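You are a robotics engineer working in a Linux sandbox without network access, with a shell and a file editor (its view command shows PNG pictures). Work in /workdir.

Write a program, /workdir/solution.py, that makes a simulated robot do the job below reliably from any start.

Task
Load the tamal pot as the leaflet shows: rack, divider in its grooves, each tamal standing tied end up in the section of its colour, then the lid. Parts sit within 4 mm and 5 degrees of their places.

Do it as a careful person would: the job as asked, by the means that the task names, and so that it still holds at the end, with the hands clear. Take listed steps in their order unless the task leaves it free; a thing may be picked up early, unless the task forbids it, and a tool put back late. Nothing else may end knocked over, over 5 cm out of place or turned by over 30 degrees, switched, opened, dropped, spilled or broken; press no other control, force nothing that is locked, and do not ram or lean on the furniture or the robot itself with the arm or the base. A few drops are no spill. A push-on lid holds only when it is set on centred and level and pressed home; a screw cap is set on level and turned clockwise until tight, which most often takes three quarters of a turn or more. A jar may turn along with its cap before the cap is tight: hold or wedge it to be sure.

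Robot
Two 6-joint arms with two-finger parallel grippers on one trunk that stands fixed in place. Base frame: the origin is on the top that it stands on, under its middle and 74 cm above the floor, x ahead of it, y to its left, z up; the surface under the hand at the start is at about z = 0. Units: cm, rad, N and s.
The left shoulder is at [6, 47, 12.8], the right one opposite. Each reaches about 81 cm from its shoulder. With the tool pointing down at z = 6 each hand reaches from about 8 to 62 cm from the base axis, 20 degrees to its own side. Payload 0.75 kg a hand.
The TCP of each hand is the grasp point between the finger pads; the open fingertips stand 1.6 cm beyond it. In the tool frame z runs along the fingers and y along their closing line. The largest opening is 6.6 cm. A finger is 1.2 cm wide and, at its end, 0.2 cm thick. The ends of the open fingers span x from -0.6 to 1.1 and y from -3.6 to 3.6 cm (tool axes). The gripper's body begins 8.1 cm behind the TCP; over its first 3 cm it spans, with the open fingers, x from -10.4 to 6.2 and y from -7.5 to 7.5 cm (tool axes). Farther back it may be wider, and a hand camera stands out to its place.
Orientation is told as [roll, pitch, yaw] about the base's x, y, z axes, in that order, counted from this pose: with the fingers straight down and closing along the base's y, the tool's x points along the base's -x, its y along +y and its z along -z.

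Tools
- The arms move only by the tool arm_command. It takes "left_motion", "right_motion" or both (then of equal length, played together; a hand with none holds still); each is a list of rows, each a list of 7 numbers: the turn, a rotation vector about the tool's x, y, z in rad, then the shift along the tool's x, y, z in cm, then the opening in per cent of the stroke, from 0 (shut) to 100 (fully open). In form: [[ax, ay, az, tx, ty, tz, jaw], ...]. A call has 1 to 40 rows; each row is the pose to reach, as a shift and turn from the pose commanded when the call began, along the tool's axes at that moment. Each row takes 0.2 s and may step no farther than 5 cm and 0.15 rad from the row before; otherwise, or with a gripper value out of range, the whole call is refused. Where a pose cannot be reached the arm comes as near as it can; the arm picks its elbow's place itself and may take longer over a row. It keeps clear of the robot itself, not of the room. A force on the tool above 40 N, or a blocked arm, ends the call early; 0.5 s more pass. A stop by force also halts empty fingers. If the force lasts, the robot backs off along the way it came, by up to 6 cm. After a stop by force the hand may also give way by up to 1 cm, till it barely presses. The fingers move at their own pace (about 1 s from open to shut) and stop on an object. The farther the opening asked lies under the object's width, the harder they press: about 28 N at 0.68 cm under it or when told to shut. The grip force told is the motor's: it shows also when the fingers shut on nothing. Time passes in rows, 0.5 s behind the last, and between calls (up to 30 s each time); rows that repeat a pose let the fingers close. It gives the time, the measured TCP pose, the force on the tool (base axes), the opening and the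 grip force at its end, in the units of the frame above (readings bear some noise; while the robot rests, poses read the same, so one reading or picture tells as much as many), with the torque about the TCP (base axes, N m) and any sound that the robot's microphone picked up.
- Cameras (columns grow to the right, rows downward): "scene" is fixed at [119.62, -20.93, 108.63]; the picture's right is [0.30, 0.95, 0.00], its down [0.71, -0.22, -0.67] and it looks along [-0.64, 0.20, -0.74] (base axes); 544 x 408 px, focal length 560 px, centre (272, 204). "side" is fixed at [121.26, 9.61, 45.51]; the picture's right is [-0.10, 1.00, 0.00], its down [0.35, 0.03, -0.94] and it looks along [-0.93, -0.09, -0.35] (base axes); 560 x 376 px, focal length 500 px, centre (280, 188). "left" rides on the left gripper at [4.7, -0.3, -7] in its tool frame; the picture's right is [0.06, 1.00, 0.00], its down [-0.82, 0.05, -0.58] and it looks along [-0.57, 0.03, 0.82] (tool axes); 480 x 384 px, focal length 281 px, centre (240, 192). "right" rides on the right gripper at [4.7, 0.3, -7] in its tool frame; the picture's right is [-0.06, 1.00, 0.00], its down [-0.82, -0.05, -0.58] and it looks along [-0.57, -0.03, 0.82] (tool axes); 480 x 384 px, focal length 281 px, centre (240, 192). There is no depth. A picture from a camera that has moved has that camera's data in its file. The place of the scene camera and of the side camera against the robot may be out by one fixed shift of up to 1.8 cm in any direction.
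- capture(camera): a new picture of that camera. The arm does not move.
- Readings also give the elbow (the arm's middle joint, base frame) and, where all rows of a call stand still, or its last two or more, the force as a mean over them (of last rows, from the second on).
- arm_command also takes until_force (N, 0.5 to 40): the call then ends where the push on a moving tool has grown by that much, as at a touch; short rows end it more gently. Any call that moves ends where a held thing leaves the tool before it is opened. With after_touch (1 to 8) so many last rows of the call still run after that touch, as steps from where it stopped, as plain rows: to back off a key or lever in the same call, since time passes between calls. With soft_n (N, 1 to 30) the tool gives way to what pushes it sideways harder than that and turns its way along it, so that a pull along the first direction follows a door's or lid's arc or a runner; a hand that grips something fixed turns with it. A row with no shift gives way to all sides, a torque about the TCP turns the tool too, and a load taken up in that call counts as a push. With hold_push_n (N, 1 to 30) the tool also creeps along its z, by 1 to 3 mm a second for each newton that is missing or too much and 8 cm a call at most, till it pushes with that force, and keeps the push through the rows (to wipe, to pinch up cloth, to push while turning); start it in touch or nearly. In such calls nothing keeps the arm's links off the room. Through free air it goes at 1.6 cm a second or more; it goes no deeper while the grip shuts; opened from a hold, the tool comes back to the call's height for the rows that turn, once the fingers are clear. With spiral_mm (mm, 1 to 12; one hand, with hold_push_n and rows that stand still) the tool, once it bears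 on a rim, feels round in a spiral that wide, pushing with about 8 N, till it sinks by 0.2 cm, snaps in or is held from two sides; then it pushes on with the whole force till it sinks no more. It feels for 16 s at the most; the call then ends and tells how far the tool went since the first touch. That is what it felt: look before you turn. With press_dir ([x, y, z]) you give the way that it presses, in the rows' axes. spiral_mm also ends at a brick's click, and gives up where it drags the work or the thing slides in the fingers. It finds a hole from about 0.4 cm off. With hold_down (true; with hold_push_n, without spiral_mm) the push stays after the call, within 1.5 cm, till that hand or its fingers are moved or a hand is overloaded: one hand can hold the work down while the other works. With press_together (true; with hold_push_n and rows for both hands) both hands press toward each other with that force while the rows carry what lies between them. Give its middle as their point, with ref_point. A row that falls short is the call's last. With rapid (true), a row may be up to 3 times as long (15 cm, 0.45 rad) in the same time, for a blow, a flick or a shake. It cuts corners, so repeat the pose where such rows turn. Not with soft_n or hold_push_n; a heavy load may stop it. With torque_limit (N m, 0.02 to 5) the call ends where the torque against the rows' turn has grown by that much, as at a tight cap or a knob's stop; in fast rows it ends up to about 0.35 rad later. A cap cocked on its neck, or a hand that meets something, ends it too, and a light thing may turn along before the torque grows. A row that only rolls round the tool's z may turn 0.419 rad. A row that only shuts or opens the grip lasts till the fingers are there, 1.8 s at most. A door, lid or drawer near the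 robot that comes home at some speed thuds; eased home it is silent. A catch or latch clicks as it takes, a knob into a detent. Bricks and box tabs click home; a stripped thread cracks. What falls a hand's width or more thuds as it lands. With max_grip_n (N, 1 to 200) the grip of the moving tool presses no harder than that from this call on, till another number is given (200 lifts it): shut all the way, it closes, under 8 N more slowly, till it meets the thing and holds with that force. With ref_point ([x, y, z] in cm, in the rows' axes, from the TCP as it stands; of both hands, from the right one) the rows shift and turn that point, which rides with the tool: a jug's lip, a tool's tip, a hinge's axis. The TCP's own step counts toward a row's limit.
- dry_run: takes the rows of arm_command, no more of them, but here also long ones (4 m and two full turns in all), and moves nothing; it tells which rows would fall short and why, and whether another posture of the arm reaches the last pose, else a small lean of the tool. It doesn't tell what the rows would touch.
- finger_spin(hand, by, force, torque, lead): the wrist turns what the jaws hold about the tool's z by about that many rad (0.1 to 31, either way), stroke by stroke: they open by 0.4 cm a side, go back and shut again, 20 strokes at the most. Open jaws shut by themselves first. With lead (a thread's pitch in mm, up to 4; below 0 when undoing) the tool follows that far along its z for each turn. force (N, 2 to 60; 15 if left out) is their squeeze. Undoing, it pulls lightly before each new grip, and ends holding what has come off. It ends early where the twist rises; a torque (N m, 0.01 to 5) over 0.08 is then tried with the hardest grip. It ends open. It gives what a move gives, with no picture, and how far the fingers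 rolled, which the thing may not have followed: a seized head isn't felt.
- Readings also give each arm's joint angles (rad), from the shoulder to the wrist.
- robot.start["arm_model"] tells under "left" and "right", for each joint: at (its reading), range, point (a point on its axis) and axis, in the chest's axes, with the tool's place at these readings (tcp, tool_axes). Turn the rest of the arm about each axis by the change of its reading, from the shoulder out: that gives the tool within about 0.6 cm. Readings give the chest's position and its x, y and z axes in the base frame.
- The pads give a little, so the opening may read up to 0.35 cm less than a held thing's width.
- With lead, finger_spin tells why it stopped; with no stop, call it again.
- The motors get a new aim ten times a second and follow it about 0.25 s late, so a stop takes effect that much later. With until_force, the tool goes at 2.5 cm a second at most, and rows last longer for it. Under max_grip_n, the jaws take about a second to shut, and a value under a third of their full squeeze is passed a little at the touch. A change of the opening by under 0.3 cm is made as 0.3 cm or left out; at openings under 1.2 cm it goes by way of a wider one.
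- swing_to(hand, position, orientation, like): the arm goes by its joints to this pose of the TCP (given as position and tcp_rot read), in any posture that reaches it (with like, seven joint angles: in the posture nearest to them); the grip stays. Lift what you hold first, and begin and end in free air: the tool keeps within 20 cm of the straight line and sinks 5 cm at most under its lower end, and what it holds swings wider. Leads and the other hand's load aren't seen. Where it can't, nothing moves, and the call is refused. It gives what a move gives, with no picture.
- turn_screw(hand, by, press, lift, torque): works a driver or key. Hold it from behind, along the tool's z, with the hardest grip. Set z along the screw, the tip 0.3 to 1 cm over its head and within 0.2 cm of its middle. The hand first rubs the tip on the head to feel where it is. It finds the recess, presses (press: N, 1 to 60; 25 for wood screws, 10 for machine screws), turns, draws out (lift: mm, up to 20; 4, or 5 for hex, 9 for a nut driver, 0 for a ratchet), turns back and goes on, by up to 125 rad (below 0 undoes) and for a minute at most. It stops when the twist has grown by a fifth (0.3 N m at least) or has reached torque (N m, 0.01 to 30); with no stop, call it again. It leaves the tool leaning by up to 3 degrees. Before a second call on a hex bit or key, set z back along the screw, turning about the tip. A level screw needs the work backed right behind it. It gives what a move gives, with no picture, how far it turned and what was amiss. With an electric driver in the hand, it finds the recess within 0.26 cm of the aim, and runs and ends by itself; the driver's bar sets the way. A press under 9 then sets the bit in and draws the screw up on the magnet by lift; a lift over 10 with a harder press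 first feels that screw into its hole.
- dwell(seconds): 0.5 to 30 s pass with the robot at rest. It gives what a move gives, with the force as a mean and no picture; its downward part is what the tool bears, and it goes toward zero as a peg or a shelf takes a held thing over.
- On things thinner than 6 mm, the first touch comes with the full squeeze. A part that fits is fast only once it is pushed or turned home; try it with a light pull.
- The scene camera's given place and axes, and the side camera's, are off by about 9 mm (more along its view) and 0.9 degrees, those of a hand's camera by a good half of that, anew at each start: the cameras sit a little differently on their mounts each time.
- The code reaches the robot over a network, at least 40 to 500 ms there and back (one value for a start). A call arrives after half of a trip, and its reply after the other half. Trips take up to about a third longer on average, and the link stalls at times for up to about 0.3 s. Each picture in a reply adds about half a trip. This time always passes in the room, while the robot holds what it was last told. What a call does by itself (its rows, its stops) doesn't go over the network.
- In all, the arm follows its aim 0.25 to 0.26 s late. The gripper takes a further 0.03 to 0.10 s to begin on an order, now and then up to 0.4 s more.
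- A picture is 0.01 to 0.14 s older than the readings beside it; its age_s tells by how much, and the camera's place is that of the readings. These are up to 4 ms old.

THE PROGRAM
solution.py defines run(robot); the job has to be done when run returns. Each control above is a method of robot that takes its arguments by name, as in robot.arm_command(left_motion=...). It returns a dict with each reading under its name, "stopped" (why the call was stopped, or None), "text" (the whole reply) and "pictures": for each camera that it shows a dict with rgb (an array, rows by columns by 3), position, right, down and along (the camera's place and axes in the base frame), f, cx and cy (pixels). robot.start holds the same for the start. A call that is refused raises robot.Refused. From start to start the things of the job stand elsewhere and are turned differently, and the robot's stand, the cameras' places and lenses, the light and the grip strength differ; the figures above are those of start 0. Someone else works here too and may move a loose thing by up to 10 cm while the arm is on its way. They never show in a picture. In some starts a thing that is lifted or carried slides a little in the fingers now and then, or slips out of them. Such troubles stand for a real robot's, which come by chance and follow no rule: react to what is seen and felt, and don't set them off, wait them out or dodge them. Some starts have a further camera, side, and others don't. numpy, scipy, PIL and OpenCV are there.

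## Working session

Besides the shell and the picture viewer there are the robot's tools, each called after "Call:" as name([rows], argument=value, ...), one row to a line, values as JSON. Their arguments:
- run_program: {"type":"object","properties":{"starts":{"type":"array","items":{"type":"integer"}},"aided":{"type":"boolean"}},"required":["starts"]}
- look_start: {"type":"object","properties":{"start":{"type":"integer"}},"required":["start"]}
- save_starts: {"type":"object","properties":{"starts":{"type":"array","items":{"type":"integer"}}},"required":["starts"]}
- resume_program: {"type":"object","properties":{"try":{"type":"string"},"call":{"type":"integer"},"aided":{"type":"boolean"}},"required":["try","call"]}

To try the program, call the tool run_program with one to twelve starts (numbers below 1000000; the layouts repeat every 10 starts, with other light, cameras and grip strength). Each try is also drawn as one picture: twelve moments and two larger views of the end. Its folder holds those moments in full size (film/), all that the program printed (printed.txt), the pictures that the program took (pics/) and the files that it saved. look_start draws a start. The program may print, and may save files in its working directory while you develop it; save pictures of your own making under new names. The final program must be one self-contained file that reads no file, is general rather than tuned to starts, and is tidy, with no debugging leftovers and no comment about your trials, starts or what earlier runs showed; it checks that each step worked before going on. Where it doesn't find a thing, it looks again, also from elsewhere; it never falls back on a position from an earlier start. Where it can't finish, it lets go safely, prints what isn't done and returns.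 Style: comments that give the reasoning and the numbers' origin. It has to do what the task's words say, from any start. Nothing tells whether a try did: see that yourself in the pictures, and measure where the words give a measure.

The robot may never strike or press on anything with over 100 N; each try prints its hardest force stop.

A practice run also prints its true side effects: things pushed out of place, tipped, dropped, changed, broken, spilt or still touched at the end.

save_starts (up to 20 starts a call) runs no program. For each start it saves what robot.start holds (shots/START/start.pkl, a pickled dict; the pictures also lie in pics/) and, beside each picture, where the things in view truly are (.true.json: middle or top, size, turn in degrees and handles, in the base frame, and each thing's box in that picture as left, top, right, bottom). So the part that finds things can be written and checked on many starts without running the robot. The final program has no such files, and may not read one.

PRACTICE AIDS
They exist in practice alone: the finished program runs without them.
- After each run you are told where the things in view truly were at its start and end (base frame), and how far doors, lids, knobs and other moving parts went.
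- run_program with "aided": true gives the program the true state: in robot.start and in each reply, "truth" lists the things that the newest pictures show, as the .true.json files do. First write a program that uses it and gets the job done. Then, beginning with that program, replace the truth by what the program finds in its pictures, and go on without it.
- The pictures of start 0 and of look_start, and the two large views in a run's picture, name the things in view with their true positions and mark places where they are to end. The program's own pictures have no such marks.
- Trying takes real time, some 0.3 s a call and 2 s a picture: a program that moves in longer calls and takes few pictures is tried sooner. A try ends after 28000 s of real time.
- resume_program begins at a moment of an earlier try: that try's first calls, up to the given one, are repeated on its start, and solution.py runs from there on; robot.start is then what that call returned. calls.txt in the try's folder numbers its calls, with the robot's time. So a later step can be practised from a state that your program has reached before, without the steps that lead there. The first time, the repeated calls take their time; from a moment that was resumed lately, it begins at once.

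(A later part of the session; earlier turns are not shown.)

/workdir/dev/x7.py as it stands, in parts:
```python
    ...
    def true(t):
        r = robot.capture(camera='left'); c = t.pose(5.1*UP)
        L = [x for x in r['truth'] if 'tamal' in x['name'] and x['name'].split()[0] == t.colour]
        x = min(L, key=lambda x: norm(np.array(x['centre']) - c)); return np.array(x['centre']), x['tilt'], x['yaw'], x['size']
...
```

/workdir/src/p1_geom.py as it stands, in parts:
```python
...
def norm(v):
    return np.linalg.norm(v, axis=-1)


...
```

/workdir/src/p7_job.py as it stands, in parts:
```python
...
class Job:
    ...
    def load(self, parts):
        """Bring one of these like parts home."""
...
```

```bash
cd /workdir && cat src/p7_job.py; cat dev/note.py dev/wrap.py
```

```text
# ---------------------------------------------------------------- the job

class Job:
    WORK_AREA = (np.array([30.0, 0.0, 0.0]), 55.0)      # middle and radius of all that either arm reaches

    def __init__(self, robot):
        self.robot, self.belief, self.things = robot, Belief(), []
        self.arms = [Arm(robot, self.belief, side) for side in ("left", "right")]
        self.sight, self.planner = Sight(self.belief, self.things, self.arms), Planner(self.things, self.arms)
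        self.cameras = {name: Frame(self.belief, camera_reading(data), spread_of(1.5, 0.8, 0.8))
                        for name, data in robot.start["pictures"].items() if name in ("scene", "side")}
        self.pot, self.leaflet = Pot("pot"), Leaflet("leaflet")
        self.rack, self.divider, self.lid = Rack("rack"), Divider("divider"), Lid("lid")
        self.tamales = [Tamal(colour) for colour in COLOURS for _ in range(3)]
        self.done, self.calibrated, self.unsure = [], [], []

    # ------------------------------------------------------------ seeing

    def fixed_picture(self, name):
        return Picture(self.robot.capture(camera=name)["pictures"][name], self.cameras[name])

    def put(self, thing, pose, spread, parent=None):
        """Believe that a thing has this pose in the room; from now on it moves with the parent."""
        local = parent.pose.inverse() @ pose if parent else pose
        if thing.frame is None:
            thing.frame = Frame(self.belief, local, spread, parent)
        thing.frame.seat(local, spread, parent)
        if thing not in self.things:
            self.things.append(thing)

    def doubt(self, picture, thing):
        """How far (cm) and by what turn (degrees) a thing may lie from where the picture should show it."""
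        pose, twists = thing.frame.locate()
        twists = twists - picture.camera.locate()[1]
        shifts = twists[3:] + np.cross(twists[:3].T, pose.t + 6 * UP).T
        P = self.belief.P
        return np.sqrt(np.linalg.eigvalsh(shifts @ P @ shifts.T)[-1]), np.degrees(np.sqrt(twists[2] @ P @ twists[2]))

    def accept(self, picture, thing, pose):
        """Fit a thing near a pose; the belief keeps the result only if it is a good and plausible match."""
        before = self.belief.x.copy(), self.belief.P.copy()
        share, surprise = self.sight.fit(picture, thing, pose)
        note(thing.name, 'sh%.2f su%.1f' % (share, surprise), '' if share > thing.SHARE and surprise < 7 else 'REJ')  #D
        if share > thing.SHARE and surprise < 7:
            return True
        self.belief.x, self.belief.P = before
        return False

    def see(self, picture, thing):
        """Refine a standing thing's pose. False if the picture doesn't show it where it is believed to be."""
        shift, swing = self.doubt(picture, thing)
        score, pose = self.sight.search(picture, thing, thing.pose, 0.2 + 3 * shift, min(8, 3 * swing, thing.SYMMETRY))
        note('|see d%.2f sc%.2f' % (shift, score))  #D
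        return score > thing.SCORE and self.accept(picture, thing, pose)

    def discover(self, picture, thing, centre, reach):
        """Look for a standing thing anywhere within reach of a place."""
        yaw = thing.pose.yaw if thing.frame else 0.0
        for score, pose in self.sight.scan(picture, thing, centre, reach, yaw):
            note('|disc', thing.name, 'sc%.2f' % score, pose.t[:2])  #D
            if score < thing.SCORE + 0.1:
                break
            before = (thing.pose, thing.frame.parent) if thing in self.things else None
            self.put(thing, pose, spread_of([4, 4, 0.03], 0.1, 10 if thing.SYMMETRY else 0.1))
            if self.accept(picture, thing, pose):
                return True
            if before:
                self.put(thing, before[0], spread_of([0.5, 0.5, 0.03], 0.1, 2), before[1])
            else:
                self.things.remove(thing)
        return False

    def see_load(self, arm, pictures):
        """Find how the load lies in the fingers, in which it may have slid and swung about the closing line."""
        part, tool = arm.load, arm.pose
        steps = np.arange(-1.2, 1.21, 0.1)
        shifts = np.array([(x, 0, z) for x in steps for z in steps]) @ tool.R.T
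        pad = tool(part.PAD)
        poses = [Pose(t=pad) @ Pose(turn(tool.R[:, 1] * angle)) @ Pose(t=-pad) @ part.pose
                 for angle in np.radians(np.arange(-14, 14.1, 1.0))]
        table = np.array([sum(self.sight.scores(picture, part, pose, shifts, 1) for picture in pictures) for pose in poses])
        # Of matches that are nearly as good, the one that has moved least.
        moved = norm(shifts) + 0.15 * np.abs(np.arange(-14, 14.1, 1.0))[:, None]
        i, j = np.unravel_index((table * (1 - 0.08 * moved)).argmax(), table.shape)
        note('|load sc%.2f ang%d' % (table[i, j] / len(pictures), i - 14), tool.R.T @ shifts[j])  #D
        if table[i, j] / len(pictures) < part.SCORE:
            return False
        slide, swing = 0.06 + moved[i, j] / 2, np.radians(0.6 + 3 * moved[i, j])
        part.frame.loosen([slide, 0.02, slide, 0.003, swing, 0.003])
        guess, seen = tool.inverse() @ poses[i].shifted(shifts[j]), False
        for picture in pictures:
            seen |= self.accept(picture, part, part.pose if seen else arm.pose @ guess)
        return seen

    def calibrate(self, arm, picture):
        """Find the camera's seat from where it shows the fingers."""
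        steps = np.arange(-1.2, 1.21, 0.1)
        shifts = np.array(list(itertools.product(steps, repeat=3)))
        scores = self.sight.scores(picture, arm.fingers, arm.pose, shifts, 1)
        if self.accept(picture, arm.fingers, arm.pose.shifted(shifts[scores > 0.97 * scores.max()].mean(axis=0))):
            self.calibrated.append(arm)

    def view(self, arm, target, distance=26.0, lean=0, aside=0, keep_off=None):
        """Bring a hand's camera to bear on a point, and take a picture."""
        pose = self.planner.viewpoint(arm, target, distance, lean, aside, keep_off)
        if pose is None:
            raise Failed(f"the {arm.side} camera can't be brought to bear")
        arm.opening = arm.STROKE
        self.travel(arm, pose)
        picture = arm.look()
        if arm not in self.calibrated:
            self.calibrate(arm, picture)
        return picture

    def in_pot(self, part):
        return self.pot.pose.inverse() @ part.pose

    def nearest_arm(self, place):
        return min(self.arms, key=lambda arm: norm(place - arm.chain.shoulder))

    def other(self, arm):
        return self.arms[arm is self.arms[0]]

    def leads(self, thing):
        """Places to look for a thing: where it was, where the fixed cameras show its like, then all over."""
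        if thing.frame:
            yield thing.pose.t * [1, 1, 0] + BOARD * UP
        for name in self.cameras:
            for _, pose in self.sight.scan(self.fixed_picture(name), thing, *self.WORK_AREA)[:2]:
                yield pose.t
        for x, y in itertools.product((20, 42), (-28, 0, 28)):
            yield np.array([x, y, BOARD])

    def find(self, thing):
        """Make sure of a standing thing's pose with a hand's camera."""
        for place in self.leads(thing):
            arm = self.nearest_arm(place)
            for aside in (0, 40):
                try:
                    picture = self.view(arm, place + 4 * UP, aside=aside)
                except Failed:
                    continue
                if (thing in self.things and self.see(picture, thing)) or self.discover(picture, thing, place, 15):
                    return picture
        raise Failed(f"the {thing.name} is nowhere to be seen")

    # ------------------------------------------------------------ getting to know the place

    def survey(self):
        """Find all things roughly from afar, then calibrate each arm on the pot and count the tamales."""
        pictures = [Picture(self.robot.start["pictures"][name], camera) for name, camera in self.cameras.items()]
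        for thing in (self.pot, self.rack, self.divider, self.lid, self.leaflet):
            any(self.discover(picture, thing, *self.WORK_AREA) for picture in pictures)
        for arm in self.arms:
            arm.start()
        self.find(self.pot)
        for arm in sorted(self.arms, key=lambda arm: norm(self.pot.pose.t - arm.pose.t)):
            for distance, lean, aside in ((24, 0, 0), (30, 20, 35), (32, 30, -10)):
                self.see(self.view(arm, self.pot.pose.t + 9 * UP, distance, lean, aside), self.pot)
        if len(self.calibrated) < 2:
            raise Failed("a hand's camera doesn't show its fingers")
        self.count_tamales()

    def count_tamales(self):
        missing = list(self.tamales)
        while missing:
            first = max(missing, key=lambda tamal: tamal.colour == "red")     # red is the surest from afar
            self.find(first)
            for aside in (-25, 25):
                known = [tamal for tamal in self.tamales if tamal in self.things]
                centre = np.mean([tamal.pose.t for tamal in known], axis=0)
                picture = self.view(self.nearest_arm(centre), centre + 5 * UP, aside=aside)
                for tamal in self.tamales:
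                    if not (tamal in known and self.see(picture, tamal)):
                        self.discover(picture, tamal, centre, 15)
            missing = [tamal for tamal in self.tamales if tamal not in self.things]
        # The tray's rows give the tamales' turn more exactly than their nearly round outlines, which
        # only tell the wider side from the narrower.
        steps = np.array([a.pose.t - b.pose.t for a, b in itertools.combinations(self.tamales, 2)])
        steps = steps[norm(steps) < 1.25 * np.sort(norm(steps))[5]]
        row = np.degrees(np.angle(np.sum((steps[:, 0] + 1j * steps[:, 1]) ** 4))) / 4
        yaw = max((row, row + 90), key=lambda yaw: sum(
            self.sight.search(picture, tamal, Pose(turn_z(yaw), tamal.pose.t), 0.2)[0] for tamal in self.tamales))
        note('|yaw', yaw)  #D
        for tamal in self.tamales:
            self.put(tamal, Pose(turn_z(yaw), tamal.pose.t), spread_of([0.4, 0.4, 0.03], 0.3, 1.5))
        for tamal in self.tamales:
            self.see(picture, tamal)

    # ------------------------------------------------------------ handling

    def travel(self, arm, goal):
        arm.drive(self.planner.way(arm, goal, 12.0 if arm.load else 20.0))

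    def post_watcher(self, arm, part, hold, seat):
        """A load hides the pot from its own hand's camera, so the other hand watches from the side."""
        poses = [(self.pot.pose @ seat @ hold).shifted(rise * UP) for rise in (0, part.STAGES[0].height - part.REST)]
        poses += [(part.pose @ hold).shifted(rise * UP) for rise in (0, part.LIFT)]
        angles = [q for q in map(arm.reach, poses) if q is not None] + [arm.hand.q]
        keep_off = np.vstack([arm.balls(q, part.OPENING) for q in angles] + [(*self.pot.pose([0, 0, 19]), 9)])
        watcher = self.other(arm)
        self.see(self.view(watcher, self.pot.pose.t + 12 * UP, 30, 30, 0, keep_off), self.pot)

    def pick(self, arm, part, hold):
        """Close on a part and lift it. It is looked at again at each step, since it may have been moved."""
        arm.opening = part.OPENING
        self.travel(arm, (part.pose @ hold).shifted(part.HOVER * UP))
        for speed in (6.0, None):
            if not self.see(arm.look(), part):
                raise Failed(f"the {part.name} is no longer where it was")
            if speed:
                arm.settle((part.pose @ hold).shifted(part.HOVER * UP), part.PAD, 0.25)
                arm.move(part.pose @ hold, speed=speed)
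        arm.settle(part.pose @ hold, part.PAD, 0.13, 5)
        gap = arm.grip(0.0, part.FORCE)
        note('|gap', gap)  #D
        if abs(gap - part.WIDTH) > 0.1 + 0.12 * part.WIDTH:
            raise Failed(f"the fingers didn't close on the {part.name}")
        self.put(part, part.pose, spread_of(0.15, 1.5, 1.5), arm.hand)
        arm.load = part
        arm.move(arm.pose.shifted(part.LIFT * UP), speed=7.0)
        part.in_tray = False

    def watch(self, arm):
        """Look at the load and the pot from both hands. Gives the load's pose in the pot's frame."""
        pictures = [self.other(arm).look(), arm.look()]
        self.pot.frame.loosen(spread_of([0.03, 0.03, 0], 0, 0.2))
        for picture in pictures:
            self.see(picture, self.pot)
        if arm.load is self.divider:
            self.rack.frame.loosen(spread_of([0.08, 0.08, 0], 0.2, 0.5))
            for picture in pictures:
                self.see(picture, self.rack)
        if not self.see_load(arm, pictures) and abs(arm.hand.gap - arm.load.WIDTH) > 0.4:
            raise Failed(f"the {arm.load.name} isn't seen in the fingers")
        pose = self.in_pot(arm.load)
        note('|at', pose.t, 'tilt', np.degrees(pose.R[:2, 2]), 'yaw %.1f' % pose.yaw, arm.reply[arm.side + '_force'])  #D
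        return pose

    def carrying(self, arm, pose):
        """The tool's pose that gives the load this pose in the pot's frame."""
        return self.pot.pose @ pose @ arm.load.frame.local.inverse()

    def staged(self, arm, seat, stage):
        """The load's pose in the pot's frame at the end of a stage."""
        outward = -unit(seat.R @ arm.load.frame.local.inverse().t * [1, 1, 0])
        place = self.in_pot(self.rack)(Rack.HEIGHT * UP) if stage.on_post else seat.t
        return Pose(turn(np.cross(UP, outward) * np.radians(stage.tilt)) @ seat.R,
                    place * [1, 1, 0] + stage.shift * outward + stage.height * UP)

    def sink(self, arm, start, end, circle):
        """Lower the load. Circling lets it find its way past an edge before it bears on it hard."""
        if circle:
            count, angles = int((start.t[2] - end.t[2]) / 0.05), [arm.hand.q]
            for k in range(1, count + 1):
                pose = start.toward(end, k / count).shifted(circle * min(1, k / 3, (count - k) / 3) * heading(55 * k))
                angles.append(arm.hand.angles_for(self.carrying(arm, pose), angles[-1]))
                if angles[-1] is None:
                    raise Failed(f"the {arm.side} arm can't reach into the pot")
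            arm.drive(angles[1:], learn=False)
            return
        for _ in range(3):
            arm.move(self.carrying(arm, end), speed=5.0, learn=False)
            if abs(self.in_pot(arm.load).t[2] - end.t[2]) < 0.25:
                return

    def land(self, arm, seat):
        """Set the load down from just above its seat. True if it has come to rest there."""
        part = arm.load
        arm.settle(self.carrying(arm, self.staged(arm, seat, part.STAGES[-1])), part.frame.local.t, part.PLAY, 3)
        for _ in range(2):
            for _ in range(5):
                arm.move(self.carrying(arm, seat), speed=3.0, learn=False)
                miss = self.in_pot(part).t - seat.t
                note('|land', miss)  #D
                if miss[2] < 0.15 and norm(miss[:2]) < part.PLAY:
                    break
            pose = self.watch(arm)
            if pose.t[2] > part.REST + 0.4 or pose.tilt > 4:
                return False
            if norm((pose.t - seat.t)[:2]) < part.PLAY + 0.06:
                break
        return True

    def insert(self, arm, seat):
        """Lower the load to its seat in stages; where it catches, draw back, level it and begin again."""
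        part, entry = arm.load, arm.load.STAGES[0]
        self.travel(arm, self.carrying(arm, self.staged(arm, seat, entry)))
        for attempt in range(10):
            self.watch(arm)
            start = self.staged(arm, seat, entry)
            arm.settle(self.carrying(arm, start), part.frame.local.t, part.AIM)
            for stage in part.STAGES[1:]:
                end = self.staged(arm, seat, stage)
                note('|to', end.t)  #D
                self.sink(arm, start, end, stage.circle * (1 + attempt / 10))
                pose, start = self.watch(arm) if stage.watched else self.in_pot(part), end
                if pose.t[2] > stage.height + 0.4 or (end.inverse() @ pose).tilt > 3:
                    break
            else:
                if self.land(arm, seat):
                    return
            note('|CAUGHT')  #D
            arm.move(arm.pose.shifted((entry.height - self.in_pot(part).t[2]) * UP), speed=4.0)
        raise Failed(f"the {part.name} doesn't go in")

    def let_go(self, arm, parent, height):
        """Open, and draw the fingers straight up off the load, which comes to stand at that height."""
        part, arm.load = arm.load, None
        pose = parent.pose.inverse() @ part.pose if parent else part.pose
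        pose = Pose(turn_z(pose.yaw), (*pose.t[:2], height))
        self.put(part, parent.pose @ pose if parent else pose, spread_of([0.2, 0.2, 0.1], 1, 2), parent)
        arm.grip(part.OPENING)
        arm.move(arm.pose.shifted(part.HOVER * UP), speed=6.0)

    def is_home(self, arm, part):
        seen = [self.see(picture, part) for picture in (self.other(arm).look(), arm.look())]
        pose = self.in_pot(part)
        note('|home', pose.t, 'tilt', np.degrees(pose.R[:2, 2]), 'yaw %.1f' % pose.yaw)  #D
        return any(seen) and part.is_home(pose)

    def load(self, parts):
        """Bring one of these like parts home."""
        for part in parts:
            if not isinstance(part, Tamal) or part not in self.things or part in self.unsure:
                self.find(part)
        self.unsure = []
        plans = {part: self.planner.stance(part, self.pot) for part in parts}
        part = min(plans, key=lambda part: plans[part][0])
        risk, arm, hold, seat = plans[part]
        if arm is None:
            raise Failed(f"no arm reaches the {part.name}")
        note('\n== %s risk %.1f %s yaw %.0f lean %.0f seat %.0f' % (part.name, risk, arm.side, bearing((part.pose @ hold).R[:, 1]) - 90, 180 - hold.tilt, seat.yaw), part.pose.t)  #D
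        self.post_watcher(arm, part, hold, seat)
        self.unsure = [part]
        self.pick(arm, part, hold)
        self.insert(arm, seat)
        self.let_go(arm, self.pot.frame, part.REST)
        if not self.is_home(arm, part):
            raise Failed(f"the {part.name} doesn't sit right")
        self.done.append(part)

    def recover(self):
        for arm in self.arms:
            part = arm.load
            if part and arm.hand.gap > 0.7 * part.WIDTH:
                raise Failed("still holding")
            if part:
                arm.load = None
                self.put(part, Pose(turn_z(part.pose.yaw), part.pose.t), spread_of(5, 1, 10))
                self.things.remove(part)
                part.in_tray = isinstance(part, Tamal)
            if arm.opening < 2:
                arm.grip(4.0)
            if arm.pose.t[2] < 15:
                arm.move(arm.pose.shifted(5 * UP), speed=6.0)

    def bring(self, parts):
        for _ in range(3):
            try:
                return self.load(parts)
            except Failed as trouble:
                print('\nTROUBLE', trouble)
                self.recover()
        raise Failed("gave up")

    def work(self):
        self.survey()
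        self.bring([self.rack])
        self.bring([self.divider])
        for colour in COLOURS:
            batch = [tamal for tamal in self.tamales if tamal.colour == colour]
            shoulder = self.nearest_arm(batch[0].pose.t).chain.shoulder
            # From far to near, the hand never has to pass low over the row's earlier ones.
            for slot in sorted(Tamal.SLOTS, key=lambda slot: -norm(self.pot.pose(batch[0].section((*slot, 0))) - shoulder)):
                waiting = [tamal for tamal in batch if tamal not in self.done]
                for tamal in waiting:
                    tamal.slot = slot
                self.bring(waiting)
        self.bring([self.lid])


def run(robot):
    job = Job(robot)
    job.work()

np.set_printoptions(precision=2,suppress=True,linewidth=200)
_seen=[-1]
def note(*a):
    n=len(ROBOT.log)
    if n!=_seen[0]: print('\n%d'%n,end=' '); _seen[0]=n
    print(*a,end=' ')


# ---- development wrapper: logs every call so that it can be replayed offline
import pickle as _pk, time as _tm, traceback as _tb
class _Logged:
    def __init__(s,robot): s._r=robot; s.start=robot.start; s.Refused=robot.Refused; s.log=[]
    def __getattr__(s,name):
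        f=getattr(s._r,name)
        def call(**kw):
            try: r=f(**kw)
            except s.Refused as e:
                s.log.append((name,kw,'REFUSED '+str(e))); print('REFUSED',len(s.log),name,str(e)[:300]); raise
            s.log.append((name,kw,r))
            if r.get('stopped'): print('  STOP',len(s.log),r['stopped'])
            return r
        return call
_run=run
def run(robot):
    global ROBOT
    ROBOT=L=_Logged(robot); t=_tm.process_time()
    try: _run(L)
    except Exception: _tb.print_exc(file=__import__('sys').stdout)
    finally:
        print('calls',len(L.log),'cpu %.0f'%(_tm.process_time()-t))
        _pk.dump(dict(start=dict(robot.start),log=[(n,k,r if isinstance(r,str) else dict(r)) for n,k,r in L.log]),open('log.pkl','wb'))
```

```bash
cd /workdir && cat dev/x7.py dev/state.py dev/pr.sh; ls; ls runs 2>/dev/null | tail; cat dev/replay.py
```

```text
def run(robot):
    job = Job(robot); job.survey(); arm = job.arms[0]
    def true(t):
        r = robot.capture(camera='left'); c = t.pose(5.1*UP)
        L = [x for x in r['truth'] if 'tamal' in x['name'] and x['name'].split()[0] == t.colour]
        x = min(L, key=lambda x: norm(np.array(x['centre']) - c)); return np.array(x['centre']), x['tilt'], x['yaw'], x['size']
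    order = sorted(job.tamales, key=lambda t: norm(t.pose.t - [22, 20, 0]))
    t = order[0]
    for yaw in (90, 0):
        R = tool_axes(yaw, 0)
        mk = lambda z: min([t.pose @ Pose(turn_z(k)) @ Pose(R, z * UP - R @ t.PAD) for k in (0, 180)], key=lambda h: abs(wrap(bearing(h.R[:, 1]) - 90 + 90)))
        arm.opening = 4.2
        job.travel(arm, mk(13.5)); job.see(arm.look(), t)
        for z in (11.1, 10.8, 10.5, 10.2, 9.9, 9.6, 9.2, 8.8, 8.3, 7.8, 7.2, 6.5, 5.7, 5.0):
            arm.settle(mk(z), t.PAD, 0.12, 5)
            g = arm.grip(0, 3.0)
            print('\n##', yaw, 'pad', t.pose.inverse()(arm.pose(t.PAD)), 'gap', g, arm.reply['left_gripper_force'], true(t) if z in (11.1, 5.0) else '', end=' ')
            arm.grip(4.2)
        arm.move(mk(14), speed=6)
    tests = [(4.5, 9.55), (4.5, 7.0), (4.5, 5.0), (14, 7.0), (14, 5.0)]
    for n, t in enumerate(order[1:]):
        R = tool_axes(90, 12)
        for k in range(5):
            force, z = tests[(k + n + 1) % 5]
            holds = [Pose(turn_z(k)) @ Pose(R, z * UP - R @ t.PAD) for k in (0, 180)]
            hold = min(holds, key=lambda h: abs(wrap(bearing((t.pose @ h).R[:, 1]) - 90 + 135)))
            if k == 0:
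                arm.opening = 4.2
                job.travel(arm, (t.pose @ hold).shifted((13.5 - z) * UP))
                job.see(arm.look(), t); arm.settle((t.pose @ hold).shifted((13.5 - z) * UP), t.PAD, 0.2)
            print('\n##', n, force, z, end=' ')
            try:
                arm.move(t.pose @ hold, speed=6); arm.settle(t.pose @ hold, t.PAD, 0.13, 5)
                home = arm.pose
                print('pad', t.pose.inverse()(arm.pose(t.PAD)), 'gap', arm.grip(0, force), arm.reply['left_gripper_force'], end=' ')
                for up in (1.6, 6, 2.4):
                    arm.move(home.shifted(up * UP), speed=7); print(arm.hand.gap, end=' ')
                c, tilt, yw, _ = true(t); slide = c[2] - 6.4 - arm.pose.t[2] + home.t[2]; print('slide %.2f' % slide, tilt, yw, end=' ')
                arm.move(home.shifted(-slide * UP), speed=3, learn=False)
            except Failed as e:
                print('FAILED', end=' ')
                arm.grip(4.2); break
            arm.grip(4.2)
        arm.move(arm.pose.shifted((15.5 - arm.pose.t[2]) * UP), speed=6)
"""state.get(RUN, n): replays a logged try up to call n with its own solution (or src) and gives (G, job, log)"""
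import sys,pickle,glob,os,io,contextlib,numpy as np
class End(BaseException): pass
class Refused(Exception): pass
def side_of(k): return 'left' if 'left_motion' in k or k.get('hand')=='left' else 'right'
class Mock:
    Refused=Refused
    def __init__(s,D,upto,hook=None): s.D=D; s.start=D['start']; s.log=[]; s.upto=upto; s.last=D['start']; s.hook=hook; s.extra=0
    def __getattr__(s,name):
        def call(**kw):
            L=s.D['log']
            if s.hook: s.hook()
            if len(s.log)>=min(s.upto,len(L)): raise End
            if name=='capture':
                while len(s.log)<len(L) and L[len(s.log)][0]!='capture':
                    s.log.append(L[len(s.log)])
                    if not isinstance(s.log[-1][2],str): s.last=s.log[-1][2]
                if len(s.log)>=len(L): raise End
            n,k,r=L[len(s.log)]
            if name!='capture' and n=='capture' and s.extra<12:
                s.extra+=1; return dict(s.last,stopped=None)
            s.extra=0
            if n!=name or k.get('camera')!=kw.get('camera'): print('DIVERGED at',len(s.log)+1,n,name,file=sys.stderr); raise End
            s.log.append((n,k,r))
            if isinstance(r,str): raise Refused(r)
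            if name!='capture': s.last=r
            return r
        return call
def load(name,src=None):
    run=glob.glob(f'/workdir/runs/{name}*')[0]
    D=pickle.load(open(run+'/log.pkl','rb')); src=src or run+'/solution.py'
    G={}; exec(compile(open(src).read().split('# ---- development wrapper')[0],src,'exec'),G)
    return G,D
def get(name,upto=10**6,src=None,quiet=True):
    G,D=load(name,src)
    M=G['ROBOT']=Mock(D,upto); job=G['Job'](M)
    with contextlib.redirect_stdout(io.StringIO() if quiet else sys.stdout):
        try: job.work()
        except End: pass
        except G['Failed'] as e: print('failed',e,file=sys.stderr)
    return G,job,D
#!/bin/sh
# pr.sh RUN from to : compact log
f=$(ls -d /workdir/runs/$1* | head -1)
awk -v a=${2:-0} -v b=${3:-99999} '{ if ($1 ~ /^[0-9]+$/) n=$1; if (n>=a && n<=b) print }' $f/printed.txt | sed -E 's/\|see d[0-9.]* sc[0-9.]* (pot|rack) sh[0-9.]* su[0-9.]* +//g; s/(divider|rack|lid|[a-z]+ tamal) sh/sh/g; s/  +/ /g' | grep -vE '^[0-9]+ *$' | cut -c1-${W:-260}
dev
mk.sh
mont.py
pics
runs
shots
solution.py
src
start0
summ.py
tmp
017_start2
017_start5
018_start0
018_start2
018_start5
019_start5
020_start2
020_start5
021_start0
021_start5
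"""replay.py RUN [solution file] [call numbers to draw...]: runs a program against a logged try"""
import sys,pickle,glob,os,numpy as np,cv2
sys.path.insert(0,'/workdir'); from mont import mont
run=glob.glob(f'/workdir/runs/{sys.argv[1]}*')[0]; args=sys.argv[2:]
src=args.pop(0) if args and args[0].endswith('.py') else run+'/solution.py'
scale=float(os.environ.get('SC',1.3)); cols=int(os.environ.get('COLS',3))
want=[int(a) for a in args]
D=pickle.load(open(run+'/log.pkl','rb'))
sys.path.insert(0,'/workdir/dev'); from state import End,Refused,Mock
G={}; code=open(src).read().split('# ---- development wrapper')[0]; exec(compile(code,src,'exec'),G)
COL=[(0,255,255),(0,0,255),(255,255,0),(0,255,0),(255,0,255),(255,128,0),(255,255,255),(0,128,255),(0,0,255),(0,0,255)]
last={}; ims=[]; labs=[]
oi=G['Picture'].__init__
def pi(s,*a,**k): oi(s,*a,**k); last['pic']=s; last['n']=len(M.log)
G['Picture'].__init__=pi
si=G['Sight'].__init__
def s2(s,*a,**k): si(s,*a,**k); last['S']=s
G['Sight'].__init__=s2
def draw():
    if last.get('pic') is None or last['n'] not in want: return
    pic,S=last['pic'],last['S']; last['pic']=None
    im=cv2.resize((pic.rgb[...,::-1]**0.85*255).astype(np.uint8),None,fx=scale,fy=scale,interpolation=cv2.INTER_CUBIC)
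    if not os.environ.get('RAW'):
      for t in S.things+([pic.fingers] if pic.fingers else []):
        pose=t.pose; o=S.visible(pic,t,pose)
        if not len(o.points): continue
        at,n,d=S.drawn(pic,o,pose); cl=pic.clear(at)|(t is pic.fingers)
        for a,b,k,c,z in zip(at,n,o.kind,cl,d):
            if z<1 or not np.all(np.abs(a)<2000) or not c: continue
            p=(a+.5)*scale-.5; dot=k>=G['LINE']
            cv2.line(im,tuple(np.int32(p*16)),tuple(np.int32((p+(0 if dot else 3)*b)*16)),COL[k],2 if dot else 1,cv2.LINE_AA,4)
    ims.append(im); labs.append(str(last['n']))
M=G['ROBOT']=Mock(D,max(want) if want else 10**6,draw)
try: G['run'](M)
except End: pass
except Exception:
    import traceback; traceback.print_exc()
draw()
if ims: mont(ims,'/workdir/tmp/m.png',min(cols,len(ims)),1,labs)
```

View /workdir/start0/pics/000_scene.png

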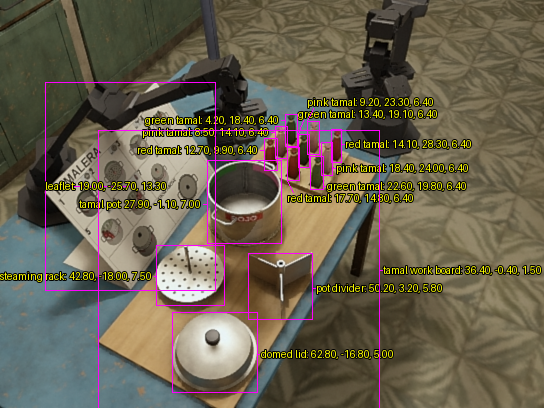

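```bash
cd /workdir && cat start0/pics/000_scene.true.json 2>/dev/null | head -c 5000; ls start0/pics shots shots/0 shots/0/pics runs/018_start0 runs/018_start0/film; grep -a -A30 -i 'end\|side' runs/018_start0/printed.txt | tail -5
```

```text
runs/018_start0:
calls.txt
film
film.png
log.pkl
pics
printed.txt
solution.py

runs/018_start0/film:
00_0s.png
01_33s.png
02_82s.png
03_111s.png
04_140s.png
05_208s.png
06_264s.png
07_370s.png
08_464s.png
09_579s.png
10_801s.png
11_879s.png

shots:
0
10
11
12
14
15
16
18
19
2
3
4
5
6
7
8
9

shots/0:
pics
start.pkl

shots/0/pics:
000_left.json
000_left.png
000_left.true.json
000_right.json
000_right.png
000_right.true.json
000_scene.json
000_scene.png
000_scene.true.json
000_side.json
000_side.png
000_side.true.json

start0/pics:
000_left.json
000_left.png
000_right.json
000_right.png
000_scene.json
000_scene.png
000_side.json
000_side.png
```

View /workdir/runs/018_start0/film.png

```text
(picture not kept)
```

```bash
cd /workdir && python3 -c "
import json
d=json.load(open('shots/0/pics/000_scene.true.json'))
for x in (d if isinstance(d,list) else d.get('things',d)): print(x)
" | cut -c1-400; W=230 dev/pr.sh 018_start5 | tail -90
```

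```text
{'name': 'steaming rack', 'centre': [42.8, -18.0, 7.5], 'size': [15.5, 15.3, 12.5], 'yaw': 135.0, 'tilt': 0, 'foot_top_z': [1.2, 13.7], 'box': [156, 245, 224, 305]}
{'name': 'pot divider', 'centre': [50.2, 3.2, 5.8], 'size': [14.6, 12.7, 9.2], 'yaw': -165.0, 'tilt': 0, 'foot_top_z': [1.2, 10.4], 'box': [248, 253, 312, 319]}
{'name': 'green tamal', 'centre': [13.4, 19.1, 6.4], 'size': [3.6, 2.8, 10.4], 'yaw': 135.0, 'tilt': 0, 'foot_top_z': [1.2, 11.6], 'box': [298, 134, 309, 167]}
{'name': 'green tamal', 'centre': [22.6, 19.8, 6.4], 'size': [3.6, 2.8, 10.4], 'yaw': 135.0, 'tilt': 0, 'foot_top_z': [1.2, 11.6], 'box': [310, 156, 323, 189]}
{'name': 'green tamal', 'centre': [4.2, 18.4, 6.4], 'size': [3.6, 2.8, 10.4], 'yaw': 135.0, 'tilt': 0, 'foot_top_z': [1.2, 11.6], 'box': [285, 114, 297, 146]}
{'name': 'red tamal', 'centre': [14.1, 28.3, 6.4], 'size': [3.6, 2.8, 10.4], 'yaw': 135.0, 'tilt': 0, 'foot_top_z': [1.2, 11.6], 'box': [331, 129, 341, 162]}
{'name': 'red tamal', 'centre': [12.7, 9.9, 6.4], 'size': [3.6, 2.8, 10.4], 'yaw': 135.0, 'tilt': 0, 'foot_top_z': [1.2, 11.6], 'box': [264, 138, 277, 170]}
{'name': 'red tamal', 'centre': [17.7, 14.8, 6.4], 'size': [3.6, 2.8, 10.4], 'yaw': 135.0, 'tilt': 0, 'foot_top_z': [1.2, 11.6], 'box': [287, 147, 299, 180]}
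{'name': 'pink tamal', 'centre': [18.4, 24.0, 6.4], 'size': [3.6, 2.8, 10.4], 'yaw': 135.0, 'tilt': 0, 'foot_top_z': [1.2, 11.6], 'box': [321, 142, 332, 175]}
{'name': 'pink tamal', 'centre': [9.2, 23.3, 6.4], 'size': [3.6, 2.8, 10.4], 'yaw': 135.0, 'tilt': 0, 'foot_top_z': [1.2, 11.6], 'box': [307, 121, 319, 154]}
{'name': 'pink tamal', 'centre': [8.5, 14.1, 6.4], 'size': [3.6, 2.8, 10.4], 'yaw': 135.0, 'tilt': 0, 'foot_top_z': [1.2, 11.6], 'box': [275, 126, 287, 158]}
{'name': 'domed lid', 'centre': [62.8, -16.8, 5.0], 'size': [17.8, 17.8, 7.5], 'yaw': 135.0, 'tilt': 0, 'foot_top_z': [1.2, 8.7], 'box': [172, 312, 257, 392]}
{'name': 'tamal pot', 'centre': [27.9, -1.1, 7.0], 'size': [23.2, 17.2, 11.5], 'yaw': 135.0, 'tilt': 0, 'foot_top_z': [1.2, 12.7], 'box': [207, 160, 281, 243]}
{'name': 'tamal work board', 'centre': [36.4, -0.4, 1.5], 'size': [80.0, 33.0, 3.0], 'yaw': 135.0, 'tilt': 0, 'foot_top_z': [0.0, 3.0], 'box': [98, 130, 379, 408]}
{'name': 'leaflet', 'centre': [19.0, -25.7, 13.3], 'size': [42.0, 19.3, 26.5], 'yaw': 140.0, 'tilt': 0, 'foot_top_z': [0.0, 26.5], 'box': [45, 82, 215, 290]}
== green tamal risk 3.6 left yaw 38 lean 20 seat 180 [14.02 18.81 1.2 ] 
183 |see d0.32 sc0.39 sh0.60 su2.8 
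186 |see d0.12 sc0.35 sh0.59 su1.2 
187 |gap 2.62 STOP 188 stopped in row 7 (left hand): the held thing left the tool; the commanded pose is now the measured one

TROUBLE the left arm was stopped in row 7 (left hand): the held thing left the tool

191 |disc green tamal sc0.39 [14.09 19.17] sh0.50 su0.2 
== green tamal risk 3.0 left yaw -175 lean 15 seat 0 [14.02 19.24 1.2 ] 
195 |see d0.32 sc0.30 sh0.64 su1.4 
198 |see d0.10 sc0.30 sh0.57 su1.4 
202 |gap 2.4 
206 |load sc0.37 ang0 [-0.1 -0. -0.1] sh0.67 su1.1 sh0.45 su1.5 |at [ 4.73 -3.59 14.98] tilt [-1.01 -0.63] yaw 0.1 [-1.1, 2.7, -2.3] 
207 |to [ 4.62 -3.42 4.3 ] 
210 |load sc0.21 ang0 [-0.1 -0. -0.1] sh0.70 su0.6 sh0.00 su0.0 REJ |at [ 4.5 -3.25 4.09] tilt [0.12 0.39] yaw 0.4 [0.0, -1.4, 0.1] 
212 |land [0.08 0.19 0.03] 
214 REJ |load sc0.16 ang-1 [-0. -0. -0.1] |at [ 4.62 -3.18 3.07] tilt [-0.06 -0.22] yaw 0.2 [0.6, -0.4, -0.3] 
218 |see d0.23 sc0.31 sh0.59 su1.1 |see d0.17 sc0.17 |home [ 4.64 -3.37 3.03] tilt [-0.49 0.27] yaw 0.6 
== red tamal risk 4.4 left yaw -135 lean 35 seat -60 [18.46 14.67 1.2 ] 
222 |see d0.25 sc0.45 sh0.56 su1.3 
225 |see d0.10 sc0.60 sh0.63 su1.9 
227 |gap 2.56 
231 |see d0.30 sc0.27 |load sc0.53 ang-1 [0. 0. 0.] sh0.81 su1.1 sh0.64 su0.9 |at [ 0.16 5.85 14.97] tilt [-0.88 -0.99] yaw -59.9 [0.0, 0.5, -0.9] 
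232 |to [0.65 5.71 4.3 ] 
237 |load sc0.36 ang-4 [-0.1 0. -0. ] sh0.74 su0.6 sh0.62 su0.8 |at [0.82 5.63 4.13] tilt [0.39 1.01] yaw -60.0 [0.4, -1.6, -0.7] 
240 |land [-0.07 0.12 0.29] 
241 |land [ 0.05 -0.01 0.09] 
243 |load sc0.34 ang-1 [-0.1 0. -0. ] sh0.73 su0.4 sh0.54 su0.9 |at [0.53 5.75 3.12] tilt [0.8 0.32] yaw -60.2 [0.7, -0.8, 1.6] 
247 |see d0.23 sc0.41 sh0.68 su0.6 |see d0.16 sc0.40 sh0.50 su1.5 |home [0.56 5.76 3.11] tilt [0.21 0.74] yaw -60.2 
== red tamal risk 4.1 left yaw -135 lean 30 seat -60 [14.8 28.32 1.2 ] 
251 |see d0.23 sc0.49 sh0.64 su0.6 
254 |see d0.10 sc0.62 sh0.73 su1.4 
256 |gap 2.6 STOP 257 stopped in row 9 (left hand): the held thing left the tool; the commanded pose is now the measured one

TROUBLE the left arm was stopped in row 9 (left hand): the held thing left the tool

260 |disc red tamal sc0.55 [14.72 28.49] sh0.62 su0.5 
== red tamal risk 4.1 left yaw -136 lean 30 seat -60 [14.72 28.36 1.2 ] 
264 |see d0.31 sc0.50 sh0.67 su0.7 
266 |see d0.10 sc0.60 sh0.66 su1.3 
269 |gap 2.6 STOP 270 stopped in row 12 (left hand): the held thing left the tool; the commanded pose is now the measured one

TROUBLE the left arm was stopped in row 12 (left hand): the held thing left the tool

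273 |disc red tamal sc0.56 [14.77 28.39] sh0.70 su0.7 
== red tamal risk 4.1 left yaw -135 lean 30 seat -60 [14.66 28.18 1.2 ] 
277 |see d0.31 sc0.49 sh0.62 su0.6 
280 |see d0.10 sc0.61 sh0.68 su1.8 
283 |gap 2.64 STOP 284 stopped in row 4 (left hand): the held thing left the tool; the commanded pose is now the measured one

TROUBLE the left arm was stopped in row 4 (left hand): the held thing left the tool
Traceback (most recent call last):
 File "solution.py", line 1561, in bring
 return self.load(parts)
 ~~~~~~~~~^^^^^^^
 File "solution.py", line 1536, in load
 self.pick(arm, part, hold)
 ~~~~~~~~~^^^^^^^^^^^^^^^^^
 File "solution.py", line 1421, in pick
 arm.move(arm.pose.shifted(part.LIFT * UP), speed=7.0)
 ~~~~~~~~^^^^^^^^^^^^^^^^^^^^^^^^^^^^^^^^^^^^^^^^^^^^^
 File "solution.py", line 1045, in move
 self.drive(np.vstack(legs), **options)
 ~~~~~~~~~~^^^^^^^^^^^^^^^^^^^^^^^^^^^^
 File "solution.py", line 1032, in drive
 self.play(aims + [aims[-1]] * 2 + [rest], **options)
 ~~~~~~~~~^^^^^^^^^^^^^^^^^^^^^^^^^^^^^^^^^^^^^^^^^^^
 File "solution.py", line 993, in play
 raise Failed(f"the {self.side} arm was {self.reply['stopped'].split(';')[0]}")
<run_path>.Failed: the left arm was stopped in row 4 (left hand): the held thing left the tool

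During handling of the above exception, another exception occurred:

Traceback (most recent call last):
 File "solution.py", line 1613, in run
 try: _run(L)
 ~~~~^^^
 File "solution.py", line 1585, in run
 job.work()
 ~~~~~~~~^^
 File "solution.py", line 1579, in work
 self.bring(waiting)
 ~~~~~~~~~~^^^^^^^^^
 File "solution.py", line 1564, in bring
 self.recover()
 ~~~~~~~~~~~~^^
 File "solution.py", line 1547, in recover
 raise Failed("still holding")
<run_path>.Failed: still holding
calls 284 cpu 92
```

```bash
cd /workdir && for r in 021_start0 021_start5; do echo $r; tr '\n' ' ' < runs/$r/printed.txt | sed 's/##/\n##/g' | grep -a slide | sed -E 's/pad \[[^]]*\]//; s/  +/ /g' | cut -c1-90 | awk '{ s=$0; for(i=1;i<=NF;i++) if($i=="slide") v=$(i+1); if (v<-0.12||v>0.12) print s }'; done; cat dev/x6.py
```

```text
021_start0
## 0 14 7.0 gap 3.13 12.7 2.79 2.79 2.79 slide -1.45 4 133.0 
## 3 4.5 9.55 gap 2.64 4.2 2.2 2.2 2.2 slide -1.73 1 137.0 
021_start5
## 1 4.5 7.0 gap 3.23 4.8 3.24 3.24 3.16 slide -0.44 1 142.0 217 |see d0.26 sc0.29 green t
## 3 4.5 9.55 gap 2.61 5.2 2.61 2.53 2.53 slide -0.53 1 133.0 
## 4 4.5 7.0 gap 3.26 4.9 2.9 2.9 2.9 slide -1.52 1 135.0 
## 6 4.5 5.0 gap 3.38 3.5 3.36 3.36 3.36 slide -0.33 1 138.0 

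def run(robot):
    job = Job(robot); job.survey(); arm = job.arms[0]
    def true(t):
        r = robot.capture(camera='left'); c = t.pose(5.1*UP)
        L = [x for x in r['truth'] if 'tamal' in x['name'] and x['name'].split()[0] == t.colour]
        x = min(L, key=lambda x: norm(np.array(x['centre']) - c)); return np.array(x['centre']), x['tilt']
    tests = [(4.5, 9.55), (14, 9.55), (4.5, 8.6), (14, 8.6), (6.8, 8.6)]
    order = sorted(job.tamales, key=lambda t: norm(t.pose.t - [15, 22, 0]))
    for n, t in enumerate(order):
        R = tool_axes(90, 22)
        for k in range(5):
            force, z = tests[(k + n) % 5]
            holds = [Pose(turn_z(k)) @ Pose(R, z * UP - R @ t.PAD) for k in (0, 180)]
            hold = min(holds, key=lambda h: abs(wrap(bearing((t.pose @ h).R[:, 1]) - 90 + 135)))
            if k == 0:
                arm.opening = 4.2
                job.travel(arm, (t.pose @ hold).shifted((13.5 - z) * UP))
                job.see(arm.look(), t); arm.settle((t.pose @ hold).shifted((13.5 - z) * UP), t.PAD, 0.2)
            print('\n##', n, force, z, end=' ')
            try:
                arm.move(t.pose @ hold, speed=6); arm.settle(t.pose @ hold, t.PAD, 0.13, 5)
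                home = arm.pose
                print('pad', t.pose.inverse()(arm.pose(t.PAD)), 'gap', arm.grip(0, force), arm.reply['left_gripper_force'], end=' ')
                for up in (1.6, 6, 1.6):
                    arm.move(home.shifted(up * UP), speed=7); print(arm.hand.gap, end=' ')
                arm.move(home, speed=3, learn=False); print(arm.hand.gap, 't', arm.reply['t'], end=' ')
            except Failed as e:
                print('FAILED', end=' ')
                arm.grip(4.2); break
            arm.grip(4.2)
        arm.move(arm.pose.shifted(6 * UP), speed=6)
```

```bash
cd /workdir && for r in 020_start5 020_start2; do echo $r; tr '\n' ' ' < runs/$r/printed.txt | sed 's/##/\n##/g' | grep -a '^##' | sed -E 's/pad \[[^]]*\]//; s/\|see[^|]*su[0-9.]*//g; s/  +/ /g; s/; the commanded pose is now the measured one//' | cut -c1-170; done
```

```text
020_start5
## 0 4.5 9.55 gap 2.67 4.0 STOP 36 stopped in row 3 (left hand): the held thing left the tool FAILED 40 
## 1 14 9.55 gap 2.54 14.3 2.54 2.54 2.54 2.54 t 130.4 
## 1 4.5 8.6 gap 2.9 3.2 2.9 2.9 2.9 2.9 t 144.4 
## 1 14 8.6 gap 2.74 13.3 2.74 2.74 2.74 2.74 t 161.4 
## 1 6.8 8.6 gap 2.87 6.1 2.87 2.87 2.87 2.87 t 175.7 
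## 1 4.5 9.55 gap 2.69 3.2 2.69 2.69 2.69 2.69 t 190.2 83 REJ 
## 2 4.5 8.6 gap 2.82 5.0 STOP 88 stopped in row 4 (left hand): the held thing left the tool FAILED 92 
## 3 14 8.6 gap 2.74 12.9 2.73 2.73 2.73 2.73 t 229.8 
## 3 6.8 8.6 gap 2.8 5.1 STOP 104 stopped in row 3 (left hand): the held thing left the tool FAILED 108 
## 4 6.8 8.6 gap 2.8 6.5 2.8 2.8 2.8 2.8 t 262.3 
## 4 4.5 9.55 gap 2.6 4.3 2.6 2.6 2.6 2.6 t 276.8 
## 4 14 9.55 gap 2.49 13.7 2.49 2.49 2.49 2.49 t 290.8 
## 4 4.5 8.6 gap 2.88 4.5 2.88 2.81 2.81 2.84 t 305.5 
## 4 14 8.6 gap 2.75 13.3 2.75 2.75 2.75 2.75 t 319.4 149 
## 5 4.5 9.55 gap 2.7 3.4 2.7 2.7 2.7 2.7 t 341.2 
## 5 14 9.55 gap 2.53 14.4 2.53 2.53 2.53 2.53 t 355.1 
## 5 4.5 8.6 gap 2.9 3.4 2.45 STOP 168 stopped in row 6 (left hand): the held thing left the tool FAILED 172 
## 6 14 9.55 gap 2.52 14.1 2.52 2.52 2.52 2.52 t 388.8 
## 6 4.5 8.6 gap 2.88 4.6 2.87 2.87 2.87 2.87 t 402.9 
## 6 14 8.6 gap 2.74 13.6 2.74 2.74 2.73 2.73 t 418.3 
## 6 6.8 8.6 gap 2.84 5.7 2.84 2.84 2.79 2.79 t 432.4 
## 6 4.5 9.55 gap 2.66 4.6 2.62 2.62 2.62 2.62 t 450.4 215 
## 7 4.5 8.6 gap 2.88 4.9 2.88 2.88 2.88 2.88 t 473.9 
## 7 14 8.6 gap 2.77 13.3 2.77 2.77 2.77 2.77 t 487.8 
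## 7 6.8 8.6 gap 2.89 4.6 2.89 2.89 2.89 2.89 t 501.9 
## 7 4.5 9.55 gap 2.6 5.1 2.6 2.6 2.6 2.6 t 515.9 
## 7 14 9.55 gap 2.54 14.0 2.54 2.54 2.54 2.54 t 529.3 255 
## 8 14 8.6 gap 2.75 12.8 2.75 STOP 260 stopped in row 6 (left hand): the held thing left the tool FAILED calls 262 cpu 46 
020_start2
## 0 4.5 9.55 gap 2.73 4.7 2.73 2.73 2.73 2.69 t 95.9 
## 0 14 9.55 gap 2.69 13.0 2.69 STOP 38 stopped in row 8 (left hand): the held thing left the tool FAILED 42 
## 1 14 9.55 gap 2.57 11.7 2.57 2.57 2.57 2.57 t 125.7 
## 1 4.5 8.6 gap 2.92 3.4 2.92 2.92 2.92 2.92 t 140.5 
## 1 14 8.6 gap 2.85 11.8 2.85 2.85 2.85 2.85 t 152.9 
## 1 6.8 8.6 gap 2.96 5.9 2.96 2.96 2.96 2.96 t 167.4 
## 1 4.5 9.55 gap 2.77 3.1 2.77 2.77 2.77 2.77 t 180.6 84 REJ 
## 2 4.5 8.6 gap 2.85 4.3 STOP 90 stopped in row 4 (left hand): the held thing left the tool FAILED 94 
## 3 14 8.6 gap 2.73 11.0 2.73 2.73 2.73 2.73 t 217.1 
## 3 6.8 8.6 gap 2.96 5.3 2.96 2.96 STOP 112 stopped in row 8 (left hand): the held thing left the tool FAILED 116 REJ 
## 4 6.8 8.6 gap 2.77 5.6 STOP 119 stopped in row 4 (left hand): the held thing left the tool FAILED 123 
## 5 4.5 9.55 gap 2.77 2.8 STOP 127 stopped in row 5 (left hand): the held thing left the tool FAILED 131 REJ 
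## 6 14 9.55 gap 2.15 11.6 2.11 2.07 2.07 2.03 t 283.9 
## 6 4.5 8.6 gap 2.65 4.0 STOP 143 stopped in row 5 (left hand): the held thing left the tool FAILED 147 REJ 
## 7 4.5 8.6 gap 2.77 3.8 2.77 STOP 152 stopped in row 7 (left hand): the held thing left the tool FAILED 156 REJ 
## 8 14 8.6 gap 2.42 11.4 STOP 160 stopped in row 4 (left hand): the held thing left the tool FAILED calls 162 cpu 42 
```

```bash
cd /workdir && cat dev/show.py; grep -a '==' runs/018_start0/printed.txt | cut -c1-120; python3 - <<'E'
import pickle,numpy as np
for run,ns in (('020_start5',(36,88,104,168,260)),('020_start2',(38,90,112,119,127)),('018_start5',(188,257,270,284))):
    D=pickle.load(open(f'runs/{run}/log.pkl','rb')); L=D['log']
    for n in ns:
        r=L[n-1][2]; p=np.array(r['left_position'])
        print(run,n,'t0',[x[2]['t'] for x in L[n-3:n] if 't' in x[2]],'pos',p,'gap',r['left_finger_gap'],r['left_gripper_force'],r['left_force'], [l for l in r['text'].split('\n') if 'sound' in l.lower()])
        for k in range(n-1,min(n+5,len(L))):
            T=[x for x in L[k][2].get('truth',[]) if 'tamal' in x['name'] and 'pot' not in x['name'] and 'board' not in x['name']]
            if T and (L[k][0]=='capture'):
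                x=min(T,key=lambda x:np.linalg.norm(np.array(x['centre'][:2])-p[:2])); print('    ',k+1,x['centre'],x['tilt'],x['yaw']); break
E
```

```text
import sys,pickle,glob,numpy as np
np.set_printoptions(precision=2,suppress=True,linewidth=200)
run=glob.glob(f'/workdir/runs/{sys.argv[1]}*')[0]
D=pickle.load(open(run+'/log.pkl','rb'))
a,b=int(sys.argv[2]),int(sys.argv[3])
for i in range(a,min(b,len(D['log']))+1):
    n,k,r=D['log'][i-1]
    if isinstance(r,str): print(i,n,r); continue
    if n=='capture': print(i,n,k); continue
    s='left' if 'left_motion' in k or k.get('hand')=='left' else 'right'
    rows=np.array(k.get(s+'_motion',[[0]*7]))
    print(i,n,s,len(rows),rows[-1],{x:k[x] for x in k if 'motion' not in x and x not in('like','orientation')},'t',r['t'],'pos',r[s+'_position'],'F',r[s+'_force'],'gap',r[s+'_finger_gap'],'gf',r[s+'_gripper_force'],r['stopped'] or '', [ (x,r[x]) for x in r if 'sound' in x or 'hear' in x])
    if len(sys.argv)>4: print(r['text'])
== rack risk 0.2 right yaw 59 lean 15 seat 150 [ 42.22 -18.15   1.2 ] 
== divider risk 2.2 left yaw -76 lean 25 seat 60 [50.11  1.42  1.2 ] 
== green tamal risk 3.7 left yaw 43 lean 30 seat 180 [ 3.66 18.91  1.2 ] 
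== green tamal risk 3.7 left yaw 43 lean 30 seat 180 [ 3.66 18.91  1.2 ] 
== green tamal risk 3.9 left yaw -136 lean 20 seat 0 [22.16 20.11  1.18] 
== green tamal risk 3.6 left yaw 43 lean 15 seat 180 [12.93 19.45  1.2 ] 
== red tamal risk 3.9 left yaw -136 lean 35 seat -60 [17.17 15.1   1.2 ] 
== red tamal risk 4.1 left yaw -137 lean 30 seat -60 [13.69 28.69  1.2 ] 
== red tamal risk 3.3 left yaw -137 lean 20 seat -60 [12.14 10.08  1.22] 
== pink tamal risk 2.8 left yaw -137 lean 15 seat 60 [17.93 24.39  1.2 ] 
== pink tamal risk 2.7 left yaw -137 lean 15 seat 60 [ 8.57 23.73  1.2 ] 
== pink tamal risk 3.4 left yaw -137 lean 15 seat -120 [ 7.86 14.42  1.2 ] 
== lid risk 4.2 right yaw 30 lean 55 seat -164 [ 62.22 -16.6    1.2 ] 
== lid risk 0.4 right yaw 25 lean 25 seat 161 [ 47.06 -16.37   1.2 ] 
020_start5 36 t0 [101.6, 104.3, 105.6] pos [13.28 19.11 13.3 ] gap 2.28 5.1 [0.2, 1.1, 0.2] []
     40 [13.4, 19.2, 6.4] 0 132.0
020_start5 88 t0 [202.8, 205.1, 206.3] pos [ 9.1  23.34 12.41] gap 2.26 4.9 [-1.5, -0.5, -1.5] []
     92 [9.4, 23.4, 6.4] 0 136.0
020_start5 104 t0 [232.8, 235.3, 236.4] pos [13.95 28.14 12.61] gap 2.26 5.6 [-1.0, -0.3, -2.4] []
     108 [14.3, 28.3, 6.4] 0 136.0
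020_start5 168 t0 [360.4, 362.6, 364.5] pos [22.56 19.82 16.78] gap 1.21 0.2 [0.4, -0.4, 0.1] []
     172 [22.7, 19.7, 6.4] 0 135.0
020_start5 260 t0 [542.6, 544.4, 546.2] pos [12.78 10.05 16.61] gap 2.27 0.1 [0.4, -0.3, -1.5] []
020_start2 38 t0 [100.4, 102.0, 103.8] pos [13.34 19.51 17.11] gap 1.48 0.1 [0.4, 0.0, -2.2] []
     42 [13.7, 20.4, 6.5] 18 116.0
020_start2 90 t0 [193.6, 195.8, 196.8] pos [ 8.74 24.   11.75] gap 2.22 3.6 [0.6, 0.4, -1.9] []
     94 [9.1, 23.3, 6.4] 0 138.0
020_start2 112 t0 [230.5, 232.9, 235.2] pos [13.72 28.26 11.79] gap 2.46 5.7 [-0.8, 0.2, 1.0] []
     116 [14.1, 28.1, 6.4] 0 134.0
020_start2 119 t0 [244.7, 246.7, 247.7] pos [17.83 15.06 11.95] gap 2.15 4.7 [-0.4, 0.0, -3.6] []
     123 [17.7, 14.7, 6.4] 0 141.0
020_start2 127 t0 [257.9, 260.1, 261.8] pos [22.5  20.05 12.99] gap 2.38 4.9 [-0.4, -0.1, -0.3] []
     131 [22.6, 19.8, 6.4] 0 135.0
018_start5 188 t0 [381.3, 384.5] pos [13.41 19.74 16.38] gap 0.0 11.3 [0.9, -0.8, -0.2] []
     191 [13.4, 19.0, 6.4] 0 138.0
018_start5 257 t0 [511.7, 513.8, 516.3] pos [14.   28.27 19.49] gap 1.05 0.1 [0.0, -0.6, -2.1] []
     260 [14.1, 28.3, 6.4] 0 135.0
018_start5 270 t0 [538.7, 540.7, 543.8] pos [14.05 28.36 22.15] gap 1.2 0.0 [0.6, 0.6, -1.9] []
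     273 [14.1, 28.2, 6.4] 0 135.0
018_start5 284 t0 [567.6, 569.7, 571.0] pos [14.   27.98 13.52] gap 2.41 3.7 [0.4, 0.8, -2.3] []
```

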